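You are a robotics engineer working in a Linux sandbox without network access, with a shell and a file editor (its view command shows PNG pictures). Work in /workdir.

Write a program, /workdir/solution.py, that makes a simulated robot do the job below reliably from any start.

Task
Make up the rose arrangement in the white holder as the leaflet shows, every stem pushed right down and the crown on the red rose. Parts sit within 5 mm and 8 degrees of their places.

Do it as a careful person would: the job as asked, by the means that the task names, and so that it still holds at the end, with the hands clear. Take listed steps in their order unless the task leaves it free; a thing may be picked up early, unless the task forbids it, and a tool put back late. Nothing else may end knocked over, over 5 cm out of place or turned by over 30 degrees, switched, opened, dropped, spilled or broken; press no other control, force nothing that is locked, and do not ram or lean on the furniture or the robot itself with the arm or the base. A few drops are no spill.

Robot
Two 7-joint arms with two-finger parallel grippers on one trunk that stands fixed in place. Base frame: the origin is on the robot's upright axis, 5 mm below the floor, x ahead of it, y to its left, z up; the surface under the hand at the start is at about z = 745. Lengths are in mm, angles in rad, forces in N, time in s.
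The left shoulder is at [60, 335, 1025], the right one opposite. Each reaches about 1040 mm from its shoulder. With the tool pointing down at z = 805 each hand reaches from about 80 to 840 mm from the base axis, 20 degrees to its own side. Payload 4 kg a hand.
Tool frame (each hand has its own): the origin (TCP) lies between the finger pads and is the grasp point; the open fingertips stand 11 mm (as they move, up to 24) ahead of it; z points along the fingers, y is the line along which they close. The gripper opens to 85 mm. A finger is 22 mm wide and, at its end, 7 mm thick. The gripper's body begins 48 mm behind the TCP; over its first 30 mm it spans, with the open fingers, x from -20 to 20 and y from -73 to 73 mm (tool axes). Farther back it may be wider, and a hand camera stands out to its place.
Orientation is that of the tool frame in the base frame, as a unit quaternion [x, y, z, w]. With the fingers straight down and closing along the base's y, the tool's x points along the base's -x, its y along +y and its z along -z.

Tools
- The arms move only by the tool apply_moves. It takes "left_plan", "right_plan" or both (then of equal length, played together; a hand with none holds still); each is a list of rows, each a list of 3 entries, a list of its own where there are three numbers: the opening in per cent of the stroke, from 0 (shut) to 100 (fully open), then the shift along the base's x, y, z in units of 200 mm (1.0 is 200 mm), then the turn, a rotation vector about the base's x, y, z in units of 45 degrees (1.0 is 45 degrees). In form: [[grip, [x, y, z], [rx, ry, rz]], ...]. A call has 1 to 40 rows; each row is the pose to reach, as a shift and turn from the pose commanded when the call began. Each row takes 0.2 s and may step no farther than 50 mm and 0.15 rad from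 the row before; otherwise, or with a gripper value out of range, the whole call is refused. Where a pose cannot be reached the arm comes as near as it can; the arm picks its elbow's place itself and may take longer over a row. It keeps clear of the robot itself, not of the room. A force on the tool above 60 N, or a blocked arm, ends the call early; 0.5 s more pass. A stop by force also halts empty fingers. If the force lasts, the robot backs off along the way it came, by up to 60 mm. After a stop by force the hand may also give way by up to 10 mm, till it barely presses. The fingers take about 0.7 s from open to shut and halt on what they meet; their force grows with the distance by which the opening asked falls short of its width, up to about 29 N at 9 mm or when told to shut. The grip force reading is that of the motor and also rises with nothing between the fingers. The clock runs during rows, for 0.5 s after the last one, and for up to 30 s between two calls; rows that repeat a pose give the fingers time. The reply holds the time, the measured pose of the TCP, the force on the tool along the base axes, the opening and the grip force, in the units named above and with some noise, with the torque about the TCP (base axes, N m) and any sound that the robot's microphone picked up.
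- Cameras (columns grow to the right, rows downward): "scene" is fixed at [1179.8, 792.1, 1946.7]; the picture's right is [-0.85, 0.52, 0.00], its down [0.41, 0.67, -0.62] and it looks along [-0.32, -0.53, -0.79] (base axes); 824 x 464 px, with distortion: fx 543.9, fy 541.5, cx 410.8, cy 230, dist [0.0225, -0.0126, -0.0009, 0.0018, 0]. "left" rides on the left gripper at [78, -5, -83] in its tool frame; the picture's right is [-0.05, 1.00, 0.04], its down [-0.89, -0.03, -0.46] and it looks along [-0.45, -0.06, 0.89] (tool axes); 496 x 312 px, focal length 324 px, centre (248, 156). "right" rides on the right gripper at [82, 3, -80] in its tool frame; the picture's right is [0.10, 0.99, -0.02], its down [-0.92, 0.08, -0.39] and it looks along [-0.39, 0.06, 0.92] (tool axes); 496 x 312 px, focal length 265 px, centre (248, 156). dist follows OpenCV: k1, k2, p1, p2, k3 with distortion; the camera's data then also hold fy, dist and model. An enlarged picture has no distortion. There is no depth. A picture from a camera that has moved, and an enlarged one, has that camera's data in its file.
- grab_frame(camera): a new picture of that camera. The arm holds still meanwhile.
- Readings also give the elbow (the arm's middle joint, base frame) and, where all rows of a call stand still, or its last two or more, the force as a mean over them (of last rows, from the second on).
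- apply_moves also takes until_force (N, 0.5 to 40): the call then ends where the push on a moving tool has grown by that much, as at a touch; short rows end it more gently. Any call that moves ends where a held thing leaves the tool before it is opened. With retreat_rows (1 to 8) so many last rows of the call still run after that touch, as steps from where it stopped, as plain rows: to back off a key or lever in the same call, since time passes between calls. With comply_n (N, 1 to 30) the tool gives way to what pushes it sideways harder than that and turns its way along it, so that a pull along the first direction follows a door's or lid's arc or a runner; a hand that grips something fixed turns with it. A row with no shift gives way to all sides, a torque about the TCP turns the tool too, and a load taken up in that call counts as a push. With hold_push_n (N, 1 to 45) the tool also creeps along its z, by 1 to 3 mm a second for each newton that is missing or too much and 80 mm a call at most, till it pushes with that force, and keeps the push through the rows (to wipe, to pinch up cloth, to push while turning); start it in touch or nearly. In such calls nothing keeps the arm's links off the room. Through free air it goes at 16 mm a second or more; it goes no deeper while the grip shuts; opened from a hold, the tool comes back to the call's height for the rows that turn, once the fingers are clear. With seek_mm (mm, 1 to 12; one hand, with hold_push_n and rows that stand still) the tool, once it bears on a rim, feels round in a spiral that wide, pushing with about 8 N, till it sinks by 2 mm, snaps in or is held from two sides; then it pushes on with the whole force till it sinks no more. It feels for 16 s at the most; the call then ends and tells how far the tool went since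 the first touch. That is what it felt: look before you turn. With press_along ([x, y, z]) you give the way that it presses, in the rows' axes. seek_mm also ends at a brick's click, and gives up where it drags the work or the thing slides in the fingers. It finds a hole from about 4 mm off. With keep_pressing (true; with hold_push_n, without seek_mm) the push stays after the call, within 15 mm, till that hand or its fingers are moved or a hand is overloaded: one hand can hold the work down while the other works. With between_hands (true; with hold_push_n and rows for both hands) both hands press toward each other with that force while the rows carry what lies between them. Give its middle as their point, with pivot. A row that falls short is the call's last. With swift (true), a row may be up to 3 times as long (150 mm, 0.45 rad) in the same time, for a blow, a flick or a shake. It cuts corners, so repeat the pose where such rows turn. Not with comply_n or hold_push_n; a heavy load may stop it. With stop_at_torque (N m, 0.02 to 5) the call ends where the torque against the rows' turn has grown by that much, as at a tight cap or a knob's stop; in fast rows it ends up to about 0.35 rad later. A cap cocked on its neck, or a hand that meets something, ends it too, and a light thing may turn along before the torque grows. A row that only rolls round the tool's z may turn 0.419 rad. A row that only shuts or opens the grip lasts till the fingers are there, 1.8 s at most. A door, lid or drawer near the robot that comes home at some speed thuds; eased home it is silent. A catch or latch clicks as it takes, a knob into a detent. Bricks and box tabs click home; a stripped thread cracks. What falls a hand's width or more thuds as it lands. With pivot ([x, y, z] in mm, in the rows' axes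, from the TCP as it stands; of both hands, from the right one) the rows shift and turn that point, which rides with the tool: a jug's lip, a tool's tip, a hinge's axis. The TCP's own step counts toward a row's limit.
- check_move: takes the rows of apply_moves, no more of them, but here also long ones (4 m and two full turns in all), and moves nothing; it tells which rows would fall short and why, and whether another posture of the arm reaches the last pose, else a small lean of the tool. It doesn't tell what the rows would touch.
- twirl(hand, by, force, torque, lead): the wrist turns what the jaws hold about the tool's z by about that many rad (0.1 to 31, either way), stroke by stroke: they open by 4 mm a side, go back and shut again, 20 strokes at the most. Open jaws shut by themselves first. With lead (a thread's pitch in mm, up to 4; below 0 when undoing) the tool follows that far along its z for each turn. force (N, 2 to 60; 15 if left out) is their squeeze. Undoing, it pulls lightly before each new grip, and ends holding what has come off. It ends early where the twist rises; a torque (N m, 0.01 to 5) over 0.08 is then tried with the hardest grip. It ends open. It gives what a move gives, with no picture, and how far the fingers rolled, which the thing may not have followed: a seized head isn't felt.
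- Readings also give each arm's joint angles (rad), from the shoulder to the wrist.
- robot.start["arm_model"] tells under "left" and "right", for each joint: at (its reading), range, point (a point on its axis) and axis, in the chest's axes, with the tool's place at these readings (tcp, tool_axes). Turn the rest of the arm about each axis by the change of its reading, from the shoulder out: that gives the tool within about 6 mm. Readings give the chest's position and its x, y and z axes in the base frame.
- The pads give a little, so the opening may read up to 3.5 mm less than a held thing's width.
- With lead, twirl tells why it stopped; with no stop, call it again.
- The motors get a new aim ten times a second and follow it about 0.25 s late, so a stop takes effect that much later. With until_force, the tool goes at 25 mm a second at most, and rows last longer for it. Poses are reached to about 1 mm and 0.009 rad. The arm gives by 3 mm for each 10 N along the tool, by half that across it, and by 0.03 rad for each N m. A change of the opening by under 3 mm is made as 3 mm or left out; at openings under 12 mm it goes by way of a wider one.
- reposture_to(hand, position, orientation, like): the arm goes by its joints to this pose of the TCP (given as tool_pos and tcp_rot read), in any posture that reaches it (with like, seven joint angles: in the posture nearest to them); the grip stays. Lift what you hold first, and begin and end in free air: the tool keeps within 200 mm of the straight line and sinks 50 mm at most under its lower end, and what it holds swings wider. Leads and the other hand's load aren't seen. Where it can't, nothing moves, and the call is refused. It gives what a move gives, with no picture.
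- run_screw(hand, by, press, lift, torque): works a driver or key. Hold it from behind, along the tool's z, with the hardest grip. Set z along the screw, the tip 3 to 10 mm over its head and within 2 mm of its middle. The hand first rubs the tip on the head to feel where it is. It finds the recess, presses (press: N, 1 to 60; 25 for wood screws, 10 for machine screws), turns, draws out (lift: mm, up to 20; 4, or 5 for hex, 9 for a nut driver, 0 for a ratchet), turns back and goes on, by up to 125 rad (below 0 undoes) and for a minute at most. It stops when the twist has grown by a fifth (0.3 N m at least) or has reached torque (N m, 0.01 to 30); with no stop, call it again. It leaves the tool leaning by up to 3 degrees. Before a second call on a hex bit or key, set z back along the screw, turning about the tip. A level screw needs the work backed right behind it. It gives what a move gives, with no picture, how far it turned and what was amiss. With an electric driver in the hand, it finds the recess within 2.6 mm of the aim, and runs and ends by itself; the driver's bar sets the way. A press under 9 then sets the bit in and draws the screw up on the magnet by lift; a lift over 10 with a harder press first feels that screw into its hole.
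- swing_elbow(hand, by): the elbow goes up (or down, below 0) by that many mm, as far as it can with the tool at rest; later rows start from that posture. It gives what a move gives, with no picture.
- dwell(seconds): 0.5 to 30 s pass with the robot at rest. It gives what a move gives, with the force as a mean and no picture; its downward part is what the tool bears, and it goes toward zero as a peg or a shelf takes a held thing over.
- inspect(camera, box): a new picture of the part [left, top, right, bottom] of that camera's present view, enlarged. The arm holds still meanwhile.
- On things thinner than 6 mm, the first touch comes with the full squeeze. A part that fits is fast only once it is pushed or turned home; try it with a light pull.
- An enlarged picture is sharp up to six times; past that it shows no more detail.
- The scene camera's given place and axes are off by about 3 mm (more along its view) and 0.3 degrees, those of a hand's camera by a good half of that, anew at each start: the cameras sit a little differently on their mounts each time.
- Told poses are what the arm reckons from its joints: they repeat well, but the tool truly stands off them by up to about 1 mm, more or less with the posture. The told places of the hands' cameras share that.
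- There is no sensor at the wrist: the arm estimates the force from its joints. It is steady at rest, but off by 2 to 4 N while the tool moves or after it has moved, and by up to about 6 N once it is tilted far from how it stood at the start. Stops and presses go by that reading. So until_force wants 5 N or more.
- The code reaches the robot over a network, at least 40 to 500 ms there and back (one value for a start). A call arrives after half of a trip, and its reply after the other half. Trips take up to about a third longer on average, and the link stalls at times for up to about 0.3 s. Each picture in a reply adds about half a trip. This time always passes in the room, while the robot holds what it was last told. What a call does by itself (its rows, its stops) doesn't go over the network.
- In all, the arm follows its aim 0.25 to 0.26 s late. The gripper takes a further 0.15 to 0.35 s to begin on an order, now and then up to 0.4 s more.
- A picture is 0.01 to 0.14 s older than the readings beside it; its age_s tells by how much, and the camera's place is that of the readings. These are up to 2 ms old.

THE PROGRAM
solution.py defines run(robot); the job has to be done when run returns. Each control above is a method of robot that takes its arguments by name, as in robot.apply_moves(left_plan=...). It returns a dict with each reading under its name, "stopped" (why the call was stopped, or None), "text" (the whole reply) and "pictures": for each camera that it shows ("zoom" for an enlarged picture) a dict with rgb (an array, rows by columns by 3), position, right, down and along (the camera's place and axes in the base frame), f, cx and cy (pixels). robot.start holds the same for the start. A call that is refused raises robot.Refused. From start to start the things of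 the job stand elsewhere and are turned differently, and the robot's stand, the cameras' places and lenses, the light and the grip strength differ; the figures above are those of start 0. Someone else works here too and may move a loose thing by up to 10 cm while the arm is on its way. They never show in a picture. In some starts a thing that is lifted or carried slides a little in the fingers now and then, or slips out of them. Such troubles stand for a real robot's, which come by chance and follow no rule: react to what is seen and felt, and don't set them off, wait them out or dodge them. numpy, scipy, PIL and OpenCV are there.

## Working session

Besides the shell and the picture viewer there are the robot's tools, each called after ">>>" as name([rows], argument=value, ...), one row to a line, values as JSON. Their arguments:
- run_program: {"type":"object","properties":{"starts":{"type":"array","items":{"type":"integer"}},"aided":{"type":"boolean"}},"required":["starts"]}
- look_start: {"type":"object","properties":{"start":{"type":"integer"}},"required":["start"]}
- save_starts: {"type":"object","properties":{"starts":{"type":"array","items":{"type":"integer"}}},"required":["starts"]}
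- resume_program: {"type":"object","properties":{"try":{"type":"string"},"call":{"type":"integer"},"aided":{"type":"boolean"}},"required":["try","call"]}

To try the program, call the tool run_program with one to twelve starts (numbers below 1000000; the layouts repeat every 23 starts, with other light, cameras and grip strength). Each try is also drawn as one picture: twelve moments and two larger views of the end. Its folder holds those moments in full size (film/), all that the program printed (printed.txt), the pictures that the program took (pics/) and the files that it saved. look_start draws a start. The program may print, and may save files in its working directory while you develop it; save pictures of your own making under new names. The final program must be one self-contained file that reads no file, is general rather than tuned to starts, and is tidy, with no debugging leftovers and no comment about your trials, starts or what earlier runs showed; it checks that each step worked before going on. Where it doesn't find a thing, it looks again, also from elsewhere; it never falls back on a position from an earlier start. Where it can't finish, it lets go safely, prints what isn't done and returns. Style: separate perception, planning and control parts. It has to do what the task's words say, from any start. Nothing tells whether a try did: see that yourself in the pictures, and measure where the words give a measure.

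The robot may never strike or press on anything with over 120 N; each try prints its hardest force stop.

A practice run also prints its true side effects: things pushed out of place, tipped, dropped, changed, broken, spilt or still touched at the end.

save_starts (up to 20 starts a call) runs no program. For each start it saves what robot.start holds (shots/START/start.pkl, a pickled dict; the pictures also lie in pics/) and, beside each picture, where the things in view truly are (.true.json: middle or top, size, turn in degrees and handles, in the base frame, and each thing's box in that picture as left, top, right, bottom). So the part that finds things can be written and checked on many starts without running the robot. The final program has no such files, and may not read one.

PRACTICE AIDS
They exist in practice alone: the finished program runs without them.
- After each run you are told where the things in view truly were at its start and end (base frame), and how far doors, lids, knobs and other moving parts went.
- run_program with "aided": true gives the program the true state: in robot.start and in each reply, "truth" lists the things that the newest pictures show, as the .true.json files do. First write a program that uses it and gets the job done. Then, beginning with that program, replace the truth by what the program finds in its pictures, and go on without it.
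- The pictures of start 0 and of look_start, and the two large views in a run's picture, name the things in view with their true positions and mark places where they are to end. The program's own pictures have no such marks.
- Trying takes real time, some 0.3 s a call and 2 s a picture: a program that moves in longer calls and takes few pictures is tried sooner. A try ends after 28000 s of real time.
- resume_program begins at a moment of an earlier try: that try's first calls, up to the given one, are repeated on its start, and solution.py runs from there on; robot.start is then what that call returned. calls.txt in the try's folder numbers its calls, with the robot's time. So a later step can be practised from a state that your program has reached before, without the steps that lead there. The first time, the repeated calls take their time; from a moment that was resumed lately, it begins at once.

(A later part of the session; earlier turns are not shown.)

```bash
cd /workdir && cat src/14_holder.py src/16_kinds.py
```

```text
# ---------------------------------------------------------------- Perception: the holder and the cameras' errors

class Holder:
    """The holder, by the middle of its foam's top. All things of the set are of one scale with it."""

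    HEIGHT, DISH, FOAM, DEPTH, CHAMFER = 99.4, 71.0, 75.0, 42.4, 2.5
    CENTRE, RING, OUTER = [0], [1, 2, 3, 4, 5, 6], [7, 8, 9]
    RADII = np.array([0] + [53.0] * 6 + [65.3] * 3)
    ANGLES = np.radians([0, 0, 60, 120, 180, 240, 300, 90, 210, 330])

    def __init__(self, top):
        self.top, self.yaw, self.scale = top, 0.0, 1.0

    table = property(lambda self: self.top[2] - self.HEIGHT * self.scale)
    holes = property(lambda self: self.top + self.scale * self.RADII[:, None] * heading(self.ANGLES + self.yaw))

    def solids(self):
        foot = Pose([*self.top[:2], self.table], np.eye(3))
        sections = ([(0, 0), (76, 0), (76, 8), (0, 14)], [(0, 10), (50, 10), (68, 58), (0, 58)],
                    [(0, 56), (78, 56), (90, 69), (90, 73), (0, 73)], [(0, 70), (77, 70), (76, 99.4), (0, 99.4)])
        return [Lathe(foot, self.scale * np.array(section)) for section in sections]

    def match(self, view, poses):
        """The foam's outline shows between the roses even when all its holes are filled."""
        edge, normals = outline(view, poses, self.scale * np.array([(76.5, -26), (76.5, -3), (74, 0)]), 120)
        return soft((view.sample(edge - 0.8 * normals) - view.sample(edge + 0.8 * normals))[..., GREEN], 0.4).mean(axis=1)


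def find_foam(views):
    """Places where a picture shows a green patch as large as the foam, the likeliest first."""
    found = []
    for view in views:
        for pixels in blobs(view.tones[..., GREEN] > 0.15):
            if len(pixels) > 200:
                points = view.at_height(pixels, USUAL_TABLE + Holder.HEIGHT - 8)
                width = 4 * np.sqrt(np.abs(np.linalg.eigvalsh(np.cov(points[:, :2].T))))
                if width[0] > 70 and 120 < width[1] < 215 and norm(points.mean(axis=0)[:2]) < 1100:
                    found.append((np.abs(width - 2 * Holder.FOAM).sum(), points.mean(axis=0)))
    return [np.array([*place[:2], USUAL_TABLE + Holder.HEIGHT]) for _, place in sorted(found, key=lambda f: f[0])]


def foam_holes(view, scale):
    """Pixels of dark round spots with green all round, in a picture of so many pixels a millimetre."""
    level = cv2.GaussianBlur(view.rgb[..., 1].astype(np.float32), (0, 0), 0.6) + 1
    ground = cv2.morphologyEx(cv2.blur(level, (3, 3)), cv2.MORPH_CLOSE, np.ones(disc(14 * scale).shape))
    darkness = ramp(level / ground, 0.66, 0.48)
    spots = []
    for pixels in blobs(darkness > 0):
        weights, span = darkness[pixels[:, 1], pixels[:, 0]], np.ptp(pixels, axis=0) + 1
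        if span.max() < 12 * scale + 2 and len(pixels) > 0.5 * span.prod() and weights.sum() > 14 * scale ** 2:
            middle = np.average(pixels, axis=0, weights=weights)
            ring = middle + 6.5 * scale * heading(circle(12))[:, :2]
            if np.mean(ndimage.map_coordinates(view.tones[..., GREEN], ring.T[::-1], order=0) > 0.1) > 0.8:
                spots.append(middle)
    return np.reshape(spots, (-1, 2))


class Sighting:
    """Which of the foam's holes a picture shows where, if the holder is within a reach and a swing of its known place."""

    def __init__(self, view, holder, reach, swing, among=range(10)):
        among = np.array(among)
        spots = foam_holes(view, view.project(holder.top)[1])
        points = view.at_height(spots, holder.top[2] - holder.CHAMFER) + holder.CHAMFER * UP - holder.top
        self.view, self.pixels, self.numbers, best = view, spots[:0], among[:0], 0
        for spin in np.linspace(-swing, swing, 2 * int(swing / 0.04) + 1):
            gaps = points[:, None] - (holder.holes[among] - holder.top) @ turn(spin * UP).T
            for shift in gaps[norm(gaps) < reach]:
                misses = norm(gaps - shift)
                merit = ramp(misses.min(axis=0), 6, 2).sum() - 0.1 * abs(spin) - 0.002 * norm(shift)
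                if merit > best:
                    near = misses.min(axis=1) < 5.5
                    best, self.pixels, self.numbers = merit, spots[near], among[misses.argmin(axis=1)[near]]
                    self.top, self.yaw = holder.top + shift, holder.yaw + spin

    def errors(self, holder):
        """How far each hole is seen from where the holder has it, in mm across the view."""
        pixels, scale = self.view.project(holder.holes[self.numbers] - holder.CHAMFER * UP)
        return (pixels - self.pixels) / scale[:, None]


def calibrate(holder, sightings, mountings):
    """Fits the holder's place and size together with the errors of the cameras and the arms."""
    usual = np.array([2, 2, 2, 3, 3, 3, 0.7, 0.7, 0.7] * len(HANDS) + [3, 3, 6, 5, 5, 5, 0, 0, 0])

    def misfit(values):
        holder.top, holder.yaw, holder.scale = values[:3].copy(), values[3], values[4]
        for name, errors in zip(HANDS + ("scene",), (values[5:] * usual).reshape(-1, 3, 3)):
            mountings[name].slip, mountings[name].drift = Pose(errors[0], turn(errors[1] / 1000)), errors[2]
        parts = [values[5:]]
        for sighting in sightings:
            errors = sighting.errors(holder)
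            parts += [(errors - errors.mean(axis=0)).ravel() / 0.12, errors.mean(axis=0) / 0.3]
        return np.concatenate(parts)

    start = np.r_[holder.top, holder.yaw, holder.scale, np.zeros(len(usual))]
    misfit(least_squares(misfit, start, loss="soft_l1", f_scale=3, x_scale="jac").x)


def follow_holder(holder, sightings):
    """Slides and turns the holder on the table to where its holes are seen now."""
    before = np.r_[holder.top[:2], holder.yaw]

    def misfit(values):
        holder.top, holder.yaw = np.r_[values[:2], holder.top[2]], values[2]
        return np.concatenate([sighting.errors(holder).ravel() for sighting in sightings] + [(values - before) * [0.1, 0.1, 3]])

    misfit(least_squares(misfit, np.r_[sightings[0].top[:2], sightings[0].yaw]).x)


# ---------------------------------------------------------------- Perception: the parts of the set
# A part's pose has its origin at the stem's tip or in the middle of the foot, and its z towards the top.
# Lying about, a stem rises by a slope (as a sine) up to the steepest.

STEM_RADIUS = 2.5


def stem_match(view, poses, tone, length, hidden=0.0):
    """How clearly a picture shows a stem of that tone, and how clearly it ends at the tip."""
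    poses, cosine = facing(view, poses, 0)
    heights = np.linspace(4, length - 4, 7)
    probes = np.array([(0, y, h) for h in heights for y in (-4.6, -1.2, 1.2, 4.6)])
    values = view.sample(poses.place(probes))[..., tone].reshape(-1, 7, 4)
    ridge = soft(np.minimum(values[..., 1] - values[..., 0], values[..., 2] - values[..., 3]), 0.08)
    in_sight = ramp(length - np.reshape(hidden, (-1, 1)) - heights, 0, 6)
    onward = unit(across(poses.z, unit(view.pose.p - poses.p)))[:, None]
    end = view.sample(poses.point(0, 0, 2)[:, None] + np.array([[-4.0], [0]]) * onward)[..., tone]
    return (np.sum(ridge * in_sight, axis=1) / np.maximum(in_sight.sum(axis=1), 3),
            soft(end[:, 1] - end[:, 0], 0.08) * in_sight[:, 0])


class Rose:
    tone, steepest = GREEN, 0.9

    def __init__(self, colour, scale):
        self.name, self.red = colour + " rose", colour == "red"
        self.length = scale * (113.7 if self.red else 89.1)
        self.stem, self.middle, self.radius = self.length - 43.5 * scale, self.length - 23 * scale, 22.3 * scale
        self.thickness, self.bud = 2 * self.radius, 13.4 * scale
        self.head = scale * np.array([(0, -42), (7, -42), (19, -34), (22.3, -27), (22, -16), (10, 0), (0, 0)]) + [0, self.length]

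    def solids(self, pose):
        return [Lathe(pose, self.head), Rod(pose.point(0, 0, STEM_RADIUS), pose.point(0, 0, self.stem), STEM_RADIUS)]

    def head_match(self, view, poses):
        edge, normals = outline(view, poses, self.head[2:])
        middle = poses.point(0, 0, self.middle + 4)[:, None]
        inside, outside = view.sample(edge - 2.5 * normals), view.sample(edge + 2.5 * normals)
        face = view.sample(middle + (edge - middle) * np.resize([0.3, 0.65], 16)[:, None])
        if self.red:
            return soft(inside - outside, 0.15)[..., RED].mean(axis=1) * 0.6 + soft(face[..., RED], 0.1).mean(axis=1) * 0.4
        step = soft(np.abs(inside - outside) @ [1, 2, 1.5, 2], 0.25).mean(axis=1)
        tinted = ramp(face[..., WARM], 0.02, 0.08) * ramp(face[..., WARM], 0.55, 0.4)
        cream = tinted * ramp(face[..., GREEN] + face[..., RED], 0.15, 0.05)
        return 1.2 * step * np.nan_to_num(cream).mean(axis=1)

    def match(self, view, poses):
        turned, cosine = facing(view, poses, self.stem)
        hidden = np.maximum(0, self.radius * cosine / np.sqrt(1.0001 - cosine ** 2) - 13)
        ridge, end = stem_match(view, poses, GREEN, self.stem, hidden)
        calyx = view.sample(turned.place(10 * heading(np.linspace(-1.4, 1.4, 5)) + (self.stem + 4) * UP))
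        calyx = soft(calyx[..., GREEN], 0.08).mean(axis=1) * ramp(cosine, 0.45, 0.15)
        return 0.4 * ridge + 0.15 * end + 0.1 * calyx + 0.4 * self.head_match(view, poses)


class Butterfly:
    """Its wings spread along its x."""

    name, tone, steepest, thickness = "butterfly", WARM, 0.6, 2 * STEM_RADIUS
    WING = np.array([(3, 104.2), (9.8, 95.6), (15.8, 95.3), (19.2, 100), (19, 109), (14.4, 114.4), (19.1, 119.6), (23.9, 124.8),
                     (24.5, 134.2), (14.4, 132.9), (3, 124.3)])

    def __init__(self, scale):
        self.length, self.stem, self.middle, self.radius = scale * np.array([134.5, 96, 116, 24.6])
        corners = scale * np.insert(self.WING, 1, 0, axis=1)
        edge, normals = (corners[1:] + corners[:-1]) / 2, unit(np.cross([0, 1, 0], np.diff(corners, axis=0)))
        self.edge, self.normals = (np.vstack([half, half * [-1, 1, 1]]) for half in (edge, normals))

    def solids(self, pose):
        wings = Box(Pose(pose.point(0, 0, self.middle), pose.r), [self.radius, 3, self.length - self.middle])
        return [wings, Rod(pose.point(0, 0, STEM_RADIUS), pose.point(0, 0, self.stem), STEM_RADIUS)]

    def head_match(self, view, poses):
        edge, normals, faces = poses.place(self.edge), self.normals @ np.swapaxes(poses.r, -1, -2), poses.y[:, None]
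        outward = unit(np.cross(np.cross(faces, normals), view.pose.p - edge))
        outward *= np.sign(dot(outward, normals))[..., None]
        rim = edge + 1.2 * np.abs(dot(outward, faces))[..., None] * outward
        return sum(soft((view.sample(edge - width * normals) - view.sample(rim + width * outward))[..., WARM], 0.15).mean(axis=1)
                   for width in (1, 2.4)) / 2

    def match(self, view, poses):
        ridge, end = stem_match(view, poses, WARM, self.stem)
        return 0.4 * ridge + 0.05 * end + 0.6 * self.head_match(view, poses)


class Crown:
    name, tone, stem = "crown", WARM, 0

    def __init__(self, scale):
        self.length, self.middle, self.radius = scale * np.array([20.9, 10, 18.2])
        self.section = scale * np.array([(0, 0), (15.6, 0), (18.2, 20.9), (0, 20.9)])
        self.band = scale * np.array([(0, 0), (15.6, 0), (16.5, 12), (0, 12)])
        self.pearl_ring, self.pearl = scale * (16.4 * heading(circle(48)) + 20.4 * UP), scale * 1.82

    def solids(self, pose):
        return [Lathe(pose, self.section)]

    def match(self, view, poses):
        edge, normals = outline(view, poses, self.band, 20)
        inside, outside = (view.sample(edge + side * normals)[..., WARM] for side in (-1.2, 2.5))
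        turned = facing(view, poses, self.middle)[0]
        wall = view.sample(turned.place(self.band[1, 0] * heading(circle(16)) + 5 * UP))[..., WARM]
        light = view.sample(turned.place(self.pearl_ring))
        light = np.nan_to_num(light[..., LIGHT] - light[..., WARM])
        beaded = np.abs(light @ np.exp(8j * circle(48))) / 48
        return 0.45 * soft(inside - outside, 0.2).mean(axis=1) + 0.3 * soft(wall, 0.3).mean(axis=1) + 0.4 * soft(beaded, 0.1)

    def pearliness(self, view, near):
        """How much each pixel looks like the middle of a pearl: pale, with an edge all round."""
        size = self.pearl * view.project(near)[1]

        def moved(by):
            return cv2.warpAffine(view.tones, np.c_[np.eye(2), size * by[:2]], view.tones.shape[1::-1], borderMode=cv2.BORDER_REPLICATE)

        edges = [soft(np.abs(moved((1 - width) * way) - moved((1 + width) * way)).sum(axis=-1), 0.2)
                 for way in heading(circle(10)) for width in (0.2, 0.45)]
        return 2 * np.mean(edges, axis=0) ** 3 * ramp(cv2.GaussianBlur(view.tones[..., WARM], (0, 0), size / 2.5), 0.35, 0.15)


class Frill:
    name, tone, stem = "frill", LIGHT, 0

    def __init__(self, scale):
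        self.length, self.middle, self.radius = scale * np.array([66.4, 63, 106])
        self.foot, self.slope = 81 * scale, np.radians(21)
        self.section = np.array([(0, 0), (self.foot + 3, 0), (self.radius + 3, self.length), (0, self.length)])

    def solids(self, pose):
        return [Lathe(pose, [*self.section[1:3], *(self.section[2:0:-1] - [6, 0])])]

    def match(self, view, poses, width=6.0):
        """Its rim is a black zigzag, between white pleats and whatever lies beyond."""
        ways = heading(circle(91))
        rim = poses.place(self.radius * ways + self.middle * UP)
        normals = unit(np.cross(np.cross(UP, ways) @ np.swapaxes(poses.r, -1, -2), rim - view.pose.p))
        light = [view.sample(rim + side * normals)[..., LIGHT] for side in (-width, -width / 6, width / 6, width)]
        return 1.3 * soft(np.minimum(light[0], light[3]) - (light[1] + light[2]) / 2, 0.25).mean(axis=1)


class Block:
    """The wooden block that the stems stand in."""

    name, middle, stem = "block", 0.0, 0
    DEPTH = 32.2
    ROSE_HOLES = [(-35.5, -85.5), (35.5, -85.5), (-71, -22.6), (0, -22.6), (71, -22.6), (-35.5, 40), (35.5, 40)]
    PICK_HOLES = [(-69, 96.5), (0, 96.5), (69, 96.5)]

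    def __init__(self, scale):
        self.half = scale * np.array([94.8, 113.8, 19])
        self.bottoms = scale * np.insert(self.ROSE_HOLES + self.PICK_HOLES, 2, 38 - self.DEPTH, axis=1)

    def solids(self, pose):
        return [Box(Pose(pose.point(0, 0, self.half[2]), pose.r), self.half)]

    def match(self, view, poses, width=3.0):
        normals = np.repeat(heading(circle(4)), 8, axis=0)
        foot = (normals + np.cross(UP, normals) * np.tile(np.linspace(-0.85, 0.85, 8), 4)[:, None]) * self.half
        foot, normals = poses.place(foot), normals @ np.swapaxes(poses.r, -1, -2)
        edge = foot + 2 * self.half[2] * UP * (dot(normals, view.pose.p - foot) < 0)[..., None]
        step = soft((view.sample(edge - width * normals) - view.sample(edge + width * normals))[..., WARM], 0.15)
        mouths = poses.place(self.bottoms * [1, 1, 0] + 2 * self.half[2] * UP)
        around = view.sample(mouths[:, :, None] + 9 * heading(circle(4)))[..., LIGHT].min(axis=2)
        return step.mean(axis=1) + 0.5 * np.maximum(soft(around - view.sample(mouths)[..., LIGHT], 0.3), 0).mean(axis=1)


class Leaflet:
    """A folded board that stands like a tent. Its pose is in the middle of the ridge, with x from the print to the back."""

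    name, middle, stem = "leaflet", 0.0, 0
    WIDTH, SPREAD = 1.575, 0.56
    PRINTS = [(0.138, 0.68, 0.085, GREEN, 1), (0.372, 0.11, 0.05, RED, 1), (0.862, 0.726, 0.02, RED, 1), (0.859, 0.218, 0.085, LIGHT, -1)]

    def __init__(self, table):
        self.table = table

    def solids(self, pose):
        height = pose.p[2] - self.table
        slants = [height * (side * self.SPREAD * pose.x - UP) for side in (-1, 1)]
        return [Box(Pose(pose.p + slant / 2, axes_from(slant, pose.y)), [self.WIDTH * height / 2 + 4, 6, norm(slant) / 2 + 4])
                for slant in slants]

    def on_face(self, right, up):
        """Points of the print, given as shares of its width and height, for a leaflet 1 mm high."""
        right, up = np.broadcast_arrays(right, up)
        return np.stack([self.SPREAD * (up - 1), self.WIDTH * (0.5 - right), up - 1], axis=-1)

    def blank(self, views, pose):
        """Takes the print's green out of the pictures: the spots of the face that most of them show as green."""
        spots = pose.place((pose.p[2] - self.table) * self.on_face(*np.mgrid[0:1:120j, 0:1:90j]))
        greens = np.array([view.sample(spots, cv2.dilate(view.tones[..., GREEN], disc(3))) for view in views])
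        printed = spots[np.sum(greens > 0.07, axis=0) > np.maximum(1, 0.45 * np.isfinite(greens).sum(axis=0))]
        for view in views:
            view.erase(GREEN, printed, 3)

    def match(self, view, poses):
        def tones(right, up):
            return view.sample(Pose(poses.p, (poses.p[:, 2, None, None] - self.table) * poses.r).place(self.on_face(right, up)))

        total, ring, run = 0, heading(circle(8)) * [1, 1.37, 0], np.linspace(0.08, 0.92, 8)
        for right, up, radius, tone, sign in self.PRINTS:
            inside, outside = (tones(right + size * ring[:, 0], up + size * ring[:, 1]) for size in (0.6 * radius, radius + 0.03))
            total = total + 0.18 * soft(sign * (inside - outside)[..., tone], 0.15).mean(axis=1)
        for inner, outer in ((0.01, -0.015), (0.99, 1.015)):
            steps = np.hstack([tones(inner, run) - tones(outer, run), tones(run, inner) - tones(run, outer)])
            total = total + 0.2 * soft(steps[..., LIGHT], 0.15).mean(axis=1)
        return total


class Thing:
    """Something that was found: its kind and pose, the pictures that show it, and how clearly the two best do."""

    def __init__(self, kind, pose, views=(), seen=(0.0,)):
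        self.kind, self.pose = kind, pose
        self.views = [view for view, merit in zip(views, seen) if merit > 0.3]
        self.best, self.second = np.sort(np.r_[0, 0, seen])[:-3:-1]
        self.clarity, self.stands = self.best + self.second, False

    middle = property(lambda self: self.pose.point(0, 0, self.kind.middle))

    def solids(self):
        return self.kind.solids(self.pose)

    def is_like(self, rival):
        return self.kind is rival.kind and norm(self.middle - rival.middle) < self.kind.radius


def solids_of(things):
    return [solid for thing in things for solid in thing.solids()]
```

```bash
cd /workdir && cat src/18_find.py src/20_scene.py
```

```text
# ---------------------------------------------------------------- Perception: finding things

def fit(kind, views, seeds, shift, swing, match=None, pivot=0.0, tries=1, penalty=lambda poses: 0):
    """The thing near one of the seed poses that the pictures bear out best."""
    match = match or kind.match

    def score(poses):
        return support(match, views, poses).sum(axis=0) - penalty(poses)

    seeds = joined([seeds])
    found = joined([climb(score, seeds[k], shift, swing, pivot) for k in np.argsort(-score(seeds))[:tries]])
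    best = found[np.argmax(score(found))]
    return Thing(kind, best, views, support(match, views, best[None])[:, 0])


def fit_pearls(views, kind, rough):
    """The crown near a rough pose, measured by its eight pearls."""
    layers = {view: kind.pearliness(view, rough.p) for view in views}

    def match(view, poses):
        return np.nan_to_num(view.sample(poses.place(kind.pearl_ring[::6]), layers[view])).mean(axis=1)

    tilts = turn(grid_around(np.zeros(3), 14, 7) / 100)
    shifts = upright(np.vstack([grid_around(height * UP, 5, 1.25) for height in range(-4, 5, 2)]), circle(80)[:10])
    seeds = (rough @ Pose(kind.length * (UP - tilt[:, 2]), tilt) @ shifts for tilt in tilts)
    seeds = joined([some[cheapest(-support(match, views, some).sum(axis=0), 1)] for some in seeds])
    return fit(kind, views, seeds, 0.7, 0.04, match, kind.length, 4, lambda poses: 0.003 * norm(poses.p - rough.p))


def patches(views, tone, level, height, smallest, largest):
    """Middles of the patches of a tone that have a fitting area (mm2), taken to be at a height."""
    places = []
    for view in views:
        for pixels in blobs(view.tones[..., tone] > level):
            if len(pixels) > 8:
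                place = view.at_height(pixels.mean(axis=0), height)
                if smallest < len(pixels) / view.project(place)[1] ** 2 < largest:
                    places.append(place)
    return np.reshape(places, (-1, 3))


def find_leaflet(views, kind, near):
    seeds = []
    right, up = kind.PRINTS[0][:2]
    for height in range(225, 320, 15):
        places = patches(views, GREEN, 0.15, kind.table + up * height, 900, 9000)
        prints = upright(thinned(places[norm(places - near) < 650], 8), circle(48))
        seeds.append(prints @ Pose(-height * kind.on_face(right, up), np.eye(3)))
    if len(joined(seeds).p):
        leaflet = fit(kind, views, joined(seeds), 10, [0, 0, 0.06], tries=3)
        return leaflet if leaflet.best > 0.4 else None


def find_block(views, kind, near, radius):
    places = grid_around(near, radius, 12)
    square = grid_around(2 * kind.half[2] * UP, 90, 30)
    wooden = np.max([np.mean(view.sample(places[:, None] + square)[..., WARM] > 0.25, axis=1) for view in views], axis=0)
    if wooden.max() >= 0.5:
        seeds = upright(places[wooden >= 0.5][:1500], circle(36)[:18])
        rough = fit(kind, views, seeds, [8, 8, 0], [0, 0, 0.08], partial(kind.match, width=12)).pose
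        block = fit(kind, views, upright(rough.p[None], bearing(rough.x) + circle(2)), [3, 3, 0], [0, 0, 0.03], tries=2)
        return block if block.best > 0.4 else None


def find_frill(views, kind, near, radius):
    """The frill standing level, with its foot at the height of near."""
    rough = fit(kind, views, upright(grid_around(near, radius, 8)), [4, 4, 0], 0, partial(kind.match, width=14))
    frill = fit(kind, views, rough.pose, [2, 2, 0], 0)
    return frill if frill.best > 0.3 else None


def find_crown(views, kind, near, radius, solids):
    places = patches(views, WARM, 0.3, near[2] + kind.middle, 80, 1500)
    places = places[(norm(places - near) < radius) & (distance_to(solids, places) > 10)]
    if len(places):
        seeds = upright((thinned(places, 6)[:, None] + grid_around(-kind.middle * UP, 12, 3)).reshape(-1, 3))
        crown = fit(kind, views, seeds, [2, 2, 0], 0)
        return crown if crown.best > 0.45 and crown.second > 0.3 else None


def stem_points(views, tone, near, radius, height, solids):
    """Points in the room that two or more pictures show on something thin of that tone."""
    scales = [view.f / norm(view.pose.p - near) for view in views]
    layers = [cv2.morphologyEx(view.tones[..., tone], cv2.MORPH_TOPHAT, disc(14 * scale)) for view, scale in zip(views, scales)]
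    found = [np.zeros((0, 3))]
    for view, layer, scale in zip(views, layers, scales):
        crest = (layer > 0.09) & (layer > 0.85 * cv2.dilate(layer, disc(5)))
        pixels = thinned(np.argwhere(crest)[:, ::-1], 5 * scale)
        pixels = pixels[norm(view.at_height(pixels, near[2]) - near) < radius]
        if len(pixels):
            points = np.stack([view.at_height(pixels, near[2] + z) for z in np.arange(1, height, 2.0)], axis=1)
            votes = sum(soft(second.sample(points, thin), 0.1) * (angle_between(second.pose.p - points, view.pose.p - points) > 0.2)
                        for second, thin in zip(views, layers))
            enough = np.maximum(0.45, 0.7 * votes.max(axis=1, keepdims=True))
            found.append(points[(votes > enough) & (votes >= ndimage.maximum_filter1d(votes, 11))])
    points = thinned(np.vstack(found), 3)
    return points[distance_to(solids, points) > 0]


def stem_seeds(views, tone, points):
    """Poses of stems that begin at one of the points and run through another; the best of those that are alike."""
    spans = norm(points[:, None] - points)
    first, second = np.nonzero((spans > 9) & (spans < 50))
    lines = thinned(np.hstack([points[first], 20 * unit(points[second] - points[first])]), 3)
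    lines = lines[::len(lines) // 12000 + 1]
    seeds = Pose(lines[:, :3] - lines[:, 3:] / 8, axes_from(lines[:, 3:], np.cross(UP, lines[:, 3:]) + 1e-6))
    if not len(lines):
        return seeds
    order = np.argsort(-support(lambda view, poses: sum(stem_match(view, poses, tone, 30)), views, seeds).sum(axis=0))
    return seeds[order[np.sort(np.unique(np.floor(lines[order] / 6), axis=0, return_index=True)[1])[:2500]]]


def find_loose(views, kinds, count, near, radius, solids):
    """Up to count stemmed parts of the kinds that lie about in any attitude; near is on the table."""
    def unsteady(kind, poses):
        ends = poses.place([(0, 0, 3), (0, 0, kind.middle)])
        room = np.minimum(distance_to(solids + solids_of(found), ends), ends[..., 2] - near[2])
        sunk = np.maximum(0, [0, kind.thickness / 3] - room).sum(axis=1)
        return 0.1 * (sunk + np.maximum(0, room[:, 1] - kind.radius - 6))

    tone, found = kinds[0].tone, []
    views = [view.copy() for view in views]
    seeds = stem_seeds(views, tone, stem_points(views, tone, near, radius, 150, solids))
    while len(seeds.p) and len(found) < count:
        thing = max((fit(kind, views, seeds, 2.5, 0.1, pivot=kind.stem / 2, tries=2, penalty=partial(unsteady, kind)) for kind in kinds),
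                    key=lambda thing: thing.clarity - unsteady(thing.kind, thing.pose[None])[0])
        if thing.best < 0.4:
            break
        if thing.best > 0.5 and thing.second > 0.3 and thing.pose.z[2] < thing.kind.steepest:
            found.append(thing)
            thing.views = [view.copy() for view in thing.views]
        for view in views:
            view.erase(tone, np.linspace(thing.pose.p, thing.middle, 30), 4.5)
            view.erase(tone, thing.pose.point(0, 0, thing.kind.stem + 15)[None], thing.kind.radius)
        seeds = seeds[distance_to(thing.solids(), seeds.p) > 4]
    return found


def fit_standing(views, kind, pose, loosely=False):
    """A part whose tip is at the bottom of a hole, and how it leans and is turned there. Loosely, it may be stuck higher up."""
    def strain(poses):
        height = np.maximum(0, poses.p[:, 2] - pose.p[2]) * loosely
        aside = poses.p - pose.p - np.outer(height, UP)
        lean = np.maximum(0, angle_between(poses.z, UP) - 0.08 - 0.004 * height)
        return 10 * lean + 0.05 * norm(aside) ** 2 + 0.008 * height + 0.3 * np.minimum(angle_between(poses.x, pose.x), 0.7)

    leans = grid_around(np.zeros(3), 72, 18) / 1000
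    ways = upright(np.outer(range(0, 1 + 30 * loosely, 6), UP), np.radians(range(-90, 90, 10) if isinstance(kind, Butterfly) else [0]))
    seeds = pose @ ways[:, None] @ Pose(0 * leans, turn(leans))
    thing = fit(kind, views, seeds, 0.5 + loosely * UP, [0.015, 0.015, 0.08], kind.head_match, tries=2, penalty=strain)
    thing.stands = True
    return thing


def find_standing(views, block, roses, butterfly):
    """The roses and butterflies that stand in the block's holes. A butterfly may have been stood in a rose's hole."""
    found = []
    for number, tip in enumerate(block.pose.place(block.kind.bottoms)):
        for kinds, enough in [(roses, 1.15), ([butterfly], 0.9)] if number < len(Block.ROSE_HOLES) else [([butterfly], 0.45)]:
            thing = max((fit_standing(views, kind, Pose(tip, block.pose.r)) for kind in kinds), key=lambda thing: thing.clarity)
            if thing.clarity > enough:
                found.append(thing)
                break
    return found


def find_again(thing, views):
    """A part as new pictures show it together with the earlier ones, and how clearly the new ones do."""
    kind, every = thing.kind, thing.views[-4:] + 2 * views
    match = kind.head_match if thing.stands and kind.stem else kind.match
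    if thing.stands and kind.stem:
        found = fit_standing(every, kind, Pose(thing.pose.p, axes_from(UP, thing.pose.x)))
    elif kind.stem or thing.pose.z[2] < 0.999:
        found = fit(kind, every, thing.pose, 1.5, 0.04, pivot=kind.middle)
    else:
        found = fit(kind, every, thing.pose, [2, 2, 0], 0)
    if isinstance(kind, Crown):
        return found, fit_pearls(views, kind, found.pose).best
    return found, support(match, views, found.pose[None]).max()


# ---------------------------------------------------------------- Perception: measuring a part in the hand

def covered(profiles, step):
    """How far each profile keeps its first value before it falls to its last, and by how much it falls."""
    high, low = profiles[..., :4].mean(axis=-1, keepdims=True), profiles[..., -5:].mean(axis=-1, keepdims=True)
    shares = np.clip((profiles - low) / np.maximum(high - low, 1e-3), 0, 1)
    return step * shares.sum(axis=-1), np.nan_to_num(high - low)[..., 0]


def trace_stem(view, kind, pose):
    """Points that a picture shows on the middle line of a stem, past its head, and in the middle of its round end if that is clear."""
    turned = facing(view, pose, 0)[0]
    line = pose.place(np.outer(np.arange(5, kind.stem - 2, 2.0), UP))
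    offsets = np.arange(0.125, 6.5, 0.25)[:, None] * np.array([1, -1])[:, None, None] * turned.y
    sides, contrast = covered(view.sample(line[:, None, None] + offsets)[..., kind.tone], 0.25)
    clear = (contrast.min(axis=1) > 0.08) & (np.abs(sides.sum(axis=1) - 2 * STEM_RADIUS) < 1.6)
    clear &= sight_is_free(view.pose.p, line, kind.solids(pose)[:1], 3)
    line = (line + (sides[:, :1] - sides[:, 1:]) / 2 * turned.y)[clear]
    if clear.sum() < 4:
        return line[:0], line[:0]
    outward = -unit(across(pose.z, unit(view.pose.p - pose.p)))
    start = pose.point(0, 0, STEM_RADIUS) - 1.5 * outward
    run, contrast = covered(view.sample(start + np.arange(0.125, 8.5, 0.25)[None, :, None] * outward)[..., kind.tone], 0.25)
    end = start + (run[:, None] - sides[clear].mean()) * outward
    return line, end[(contrast > 0.08) & clear[:4].any()]


def measure_stem(views, kind, rough, slid):
    """The pose of a held stem from pictures by its own hand, the scene camera and the other hand, with the doubt of tip and lean."""
    traces = [trace_stem(view, kind, rough) for view in views]
    camera_errors = np.c_[[0.35, 0.9] + [0.5] * (len(views) - 2)]

    def posed(values):
        return rough @ Pose(values[:3], turn(np.r_[values[3:5], 0]))

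    def misfit(values):
        pose = posed(values)
        parts = [values[:5] / [8, 8, 8, 0.2, 0.2], values[5:], slid(pose) / [4, 0.9, 4]]
        for view, (line, end), offset in zip(views, traces, values[5:].reshape(-1, 3) * camera_errors):
            eye = view.pose.p
            parts.append(dot(line + offset - pose.p, unit(np.cross(pose.z, line - eye))) / 0.3)
            parts.append(dot(end + offset - pose.point(0, 0, STEM_RADIUS), unit(across(pose.z, unit(end - eye)))) / 0.4)
        return np.concatenate(parts)

    result = least_squares(misfit, np.zeros(5 + 3 * len(views)), loss="soft_l1", f_scale=2)
    doubt = np.sqrt(np.diag(np.linalg.pinv(result.jac.T @ result.jac))) * max(1, np.abs(result.x[5:]).max() / 2)
    return posed(result.x), norm(doubt[:3] * [1, 1, 0.4]), doubt[3:5].max()


def find_held(views, kind, pads, expected):
    """The pose of a part that may have swung and slid between the pads, and whether the pictures make it sure."""
    swings = turn(np.radians([(x, y, 0) for x in (-6, 0, 6) for y in range(-60, 61, 4)]))
    slides = np.array([(x, 0, z) for x in range(-8, 9, 4) for z in range(-4, 9, 4)] + [-drop * pads.r[2] for drop in range(12, 29, 4)])
    motions = Pose(np.repeat(slides, len(swings), axis=0), np.tile(swings, (len(slides), 1, 1)))

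    def slid(poses):
        return pads.local(poses.point(*expected.local(pads.p)))

    def strayed(poses):
        slide = slid(poses)
        return 0.2 * soft(dot(slide, slide), 150) + 0.01 * slide[:, 1] ** 2 + 0.3 * norm(turn_between(expected.r, poses.r))

    rough = fit(kind, views, pads @ motions @ pads.inverse() @ expected, 1.5, 0.04, pivot=kind.middle, tries=2, penalty=strayed)
    if isinstance(kind, Crown):
        crown = max((fit_pearls(views, kind, pose) for pose in (expected, rough.pose)), key=lambda crown: crown.clarity)
        return crown.pose, crown.best > 0.4
    if not kind.stem:
        return rough.pose, rough.second > 0.3
    pose = measure_stem(views, kind, rough.pose, slid)[0]
    pose, tip_doubt, lean_doubt = measure_stem(views, kind, pose, slid)
    return pose, tip_doubt < 1.8 and lean_doubt < 0.02


# ---------------------------------------------------------------- Perception: what is where

class Scene:
    """All that is known of the things on the table, and which places of the arrangement are filled.

    A place is "frill", "crown", the number of a hole in the foam, or the coordinates of a hole in the block.
    """

    EXTENT = 520
    ROBOT_PLACE = [(x, y, 0) for x, reach in ((-200, 760), (150, 760), (420, 560)) for y in (-reach, reach)]

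    def __init__(self, holder):
        self.holder, self.leaflet, self.block = holder, None, None
        self.loose, self.seated, self.unchecked, self.phantoms, self.surveyed = [], {}, [], [], False
        self.ground = holder.top + 70 * heading(circle(8))
        self.size_up()

    def size_up(self):
        """The kinds of part at the holder's scale, and the leaflet's steps with the places that each fills."""
        scale = self.holder.scale
        self.frill, self.cream, self.red = Frill(scale), Rose("cream", scale), Rose("red", scale)
        self.butterfly, self.crown = Butterfly(scale), Crown(scale)
        self.steps = {self.frill: ["frill"], self.cream: Holder.RING, self.red: Holder.CENTRE,
                      self.butterfly: Holder.OUTER, self.crown: ["crown"]}

    table = property(lambda self: self.holder.table)
    foot = property(lambda self: np.r_[self.holder.top[:2], self.table])
    fixtures = property(lambda self: [thing for thing in (self.leaflet, self.block) if thing] + list(self.seated.values()))

    def solids(self, without=None):
        return self.holder.solids() + solids_of(thing for thing in self.fixtures + self.loose if thing is not without)

    def obstacles(self, without=None):
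        """The solids, and the unknown room beyond the robot's place and the things."""
        return self.solids(without) + [Fence(np.vstack([self.ground, self.ROBOT_PLACE]), 150)]

    def open_places(self, kind):
        return [place for place in self.steps[kind] if place not in self.seated]

    def block_places(self):
        """The holes of the block that have room round them."""
        holes = [tuple(bottom) for bottom in self.block.kind.bottoms] if self.block else []
        column = np.outer([35, 70, 115], UP)
        return [hole for hole in holes if distance_to(self.solids(self.block), self.seat(hole).p + column).min() > 35]

    def next_kind(self):
        return next((kind for kind in self.steps if self.open_places(kind)), None)

    def spares(self, kind):
        return [thing for thing in self.loose if thing.kind is kind]

    def lacking(self, kind):
        return len(self.open_places(kind)) - len(self.spares(kind))

    def book(self, thing, place):
        """Notes that a part has been put into a place."""
        thing.stands, thing.clarity = True, 1.0
        if isinstance(place, tuple):
            self.loose.append(thing)
        else:
            self.seated[place] = thing
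            self.forget(thing)

    def forget(self, thing):
        """Notes that a part may have moved: a loose one has to be found anew, a seated one checked."""
        self.loose = [known for known in self.loose if known is not thing]
        self.unchecked = [place for place, known in self.seated.items() if known is thing or place in self.unchecked]

    def unseat(self, place):
        thing = self.seated.pop(place)
        self.forget(thing)
        return thing

    def shortfalls(self):
        """What is missing from the arrangement or doesn't sit as it should, in words."""
        words = [f"{len(self.open_places(kind))} x {kind.name} not placed" for kind in self.steps if self.open_places(kind)]
        return words + [f"a {thing.kind.name} isn't seen to sit true" for place, thing in self.seated.items()
                        if place in self.unchecked or norm(self.offset(place, thing.kind.length / 2)) > 5 or self.turned(place) > 8]

    def seat(self, place):
        """The pose that a part has when it is home in that place."""
        holder = self.holder
        if place == "frill":
            return Pose(self.foot + holder.DISH * holder.scale * UP, np.eye(3))
        if place == "crown":
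            return self.seat(Holder.CENTRE[0]).shifted((self.red.length - self.red.bud) * UP)
        if isinstance(place, tuple):
            return Pose(self.block.pose.point(*place), np.eye(3))
        return Pose(holder.holes[place] - holder.DEPTH * holder.scale * UP, turn((holder.ANGLES[place] + holder.yaw + np.pi / 2) * UP))

    def mouth(self, place):
        """Where a part first meets its place, as a shift from its seat. The crown meets a rose that may lean."""
        if place == "crown":
            return self.seated[Holder.CENTRE[0]].pose.point(0, 0, self.red.length) - self.seat(place).p
        depth = Block.DEPTH if isinstance(place, tuple) else Holder.HEIGHT - Holder.DISH if place == "frill" else Holder.DEPTH
        return depth * self.holder.scale * UP

    def offset(self, place, height):
        """How far a point on the axis of a seated part is from where it belongs."""
        return self.seated[place].pose.point(0, 0, height) - self.seat(place).point(0, 0, height)

    def turned(self, place):
        """By how many degrees a seated part is turned wrong."""
        pose = self.seated[place].pose
        twist = wrap(bearing(pose.x) - bearing(self.seat(place).x), np.pi) * (place in Holder.OUTER)
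        return np.degrees(np.hypot(twist, angle_between(pose.z, UP)))

    def flaw(self, place):
        """What should be put right about a seated part, if anything. The tall parts may lean too far in their loose holes."""
        kind = self.seated[place].kind
        off = self.offset(place, kind.middle)
        flaws = {"high": off[2] > 4, "leaning": norm(off[:2]) > {self.butterfly: 6.2, self.crown: 4.2}.get(kind, np.inf),
                 "turned": self.turned(place) > 7}
        return next((flaw for flaw in flaws if flaws[flaw]), None)

    def room(self, spots, without=None):
        """How far it is from the air over spots of the table to the nearest solid."""
        return np.min([distance_to(self.solids(without), across(spots, UP) + (self.table + height) * UP) for height in (20, 70, 120)], axis=0)

    def over_table(self, points):
        """How far points are inside the part of the table on which things have been seen to stand."""
        return Fence(self.ground, 0).distance(points)

    def find_fixtures(self, views):
        """Finds the leaflet and the block. One that is known counts as moved only if two pictures say so."""
        def latest(old, new):
            moved = old and new and np.sum(np.diff(support(old.kind.match, views, joined([old.pose, new.pose]))) > 0.15) > 1
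            return new if moved or not old else old

        self.leaflet = latest(self.leaflet, find_leaflet(views, Leaflet(self.table), self.foot))
        block = latest(self.block, find_block(views, Block(self.holder.scale), self.foot, self.EXTENT))
        if block is not self.block:
            self.block, self.loose = block, [thing for thing in self.loose if not thing.stands]
            self.ground = np.vstack([self.ground, block.pose.place(heading(circle(8)) * block.kind.half)])
        if self.leaflet:
            self.ground = np.vstack([self.ground, self.leaflet.pose.p])

    def take_stock(self, views):
        """Finds all that isn't seated, keeping in mind what these pictures miss; tells whether nothing is lacking."""
        foot, roses = self.foot, [self.cream, self.red]
        self.find_fixtures(views)
        earlier, self.loose = self.loose, []
        self.admit(find_standing(views, self.block, roses, self.butterfly) if self.block else [])
        if self.lacking(self.frill):
            self.admit([find_frill(views, self.frill, foot, self.EXTENT)])
        views = [view.copy() for view in views]
        if self.leaflet:
            self.leaflet.kind.blank(views, self.leaflet.pose)
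        self.admit([thing for thing in earlier if thing.stands])
        if self.lacking(self.crown):
            self.admit([find_crown(views, self.crown, foot, self.EXTENT, self.solids() + solids_of(self.phantoms))])
        for kinds in (roses, [self.butterfly]):
            count = sum(self.lacking(kind) for kind in kinds)
            if count:
                self.admit(find_loose(views, kinds, count + 1, foot, self.EXTENT + 150, self.solids()))
        self.admit(earlier)
        self.ground, self.surveyed = thinned(np.vstack([self.ground] + [thing.middle for thing in self.loose]), 10), True
        return self.leaflet and self.block and not any(self.lacking(kind) for kind in self.steps)

    def admit(self, things):
        """Adds parts that aren't known yet, keeping the clearest where there are more than the set has left."""
        known = self.loose + self.phantoms
        new = [thing for thing in things if thing and not any(thing.is_like(rival) for rival in known)]
        ranked, self.loose = sorted(self.loose + new, key=lambda thing: -thing.clarity), []
        for thing in ranked:
            if self.lacking(thing.kind) > 0:
                self.loose.append(thing)

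    def track_holder(self, views):
        """Follows the holder, which may have been nudged or moved; tells whether its place is sure."""
        holder, frill = self.holder, self.seated.get("frill")
        before, trial = Pose(holder.top, turn(holder.yaw * UP)), copy.copy(holder)
        empty = [number for number in range(len(holder.holes)) if number not in self.seated]

        def sighted(reach, swing, least):
            every = [Sighting(view, trial, reach, swing, empty) for view in views if empty]
            return sorted((sighting for sighting in every if len(sighting.numbers) >= least), key=lambda sighting: -len(sighting.numbers))

        rim, sightings = None, sighted(7, 0.12, 5) or sighted(130, np.pi / 3, 7 if frill else 6)
        if frill and not sightings:
            rim = fit(self.frill, views, frill.pose, [2, 2, 0], 0)
            rim = rim if rim.clarity > 0.4 else find_frill(views, self.frill, frill.pose.p, 150)
            if rim is None:
                return False
            moved = norm(rim.pose.p - frill.pose.p) > 5
            trial.top = holder.top + rim.pose.p - frill.pose.p
            sightings = sighted(7, np.pi if moved else 0.12, min(len(empty), 2 + moved))
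            if moved and empty and not sightings:
                return False
            holder.top = fit(holder, views, upright(grid_around(trial.top, 4.5, 1.5)), [1, 1, 0], 0,
                             penalty=lambda poses: 0.001 * norm(poses.p - trial.top) ** 2).pose.p
        if sightings:
            follow_holder(holder, sightings)
        motion = Pose(holder.top, turn(holder.yaw * UP)) @ before.inverse()
        for thing in self.seated.values():
            thing.pose = rim.pose if rim and thing is frill else motion @ thing.pose
        return bool(frill or sightings)

    def check_place(self, views, kind, place):
        """Books a part as seated, and how it sits, if two pictures show it in its place; tells whether they do."""
        seat = self.seat(place)
        if kind.stem:
            thing = fit_standing(views, kind, seat, loosely=True)
        else:
            thing = fit(kind, views, upright(grid_around(seat.p, 8, 2)), 1.5, 0.03, penalty=lambda poses: angle_between(poses.z, UP) ** 2)
        if kind is self.crown:
            thing = fit_pearls(views, kind, thing.pose)
        thing.stands = thing.second > (0.4 if isinstance(kind, Rose) else 0.2) and thing.best > 0.45
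        if thing.stands:
            self.seated[place], self.unchecked = thing, [due for due in self.unchecked if due != place]
        return thing.stands
```

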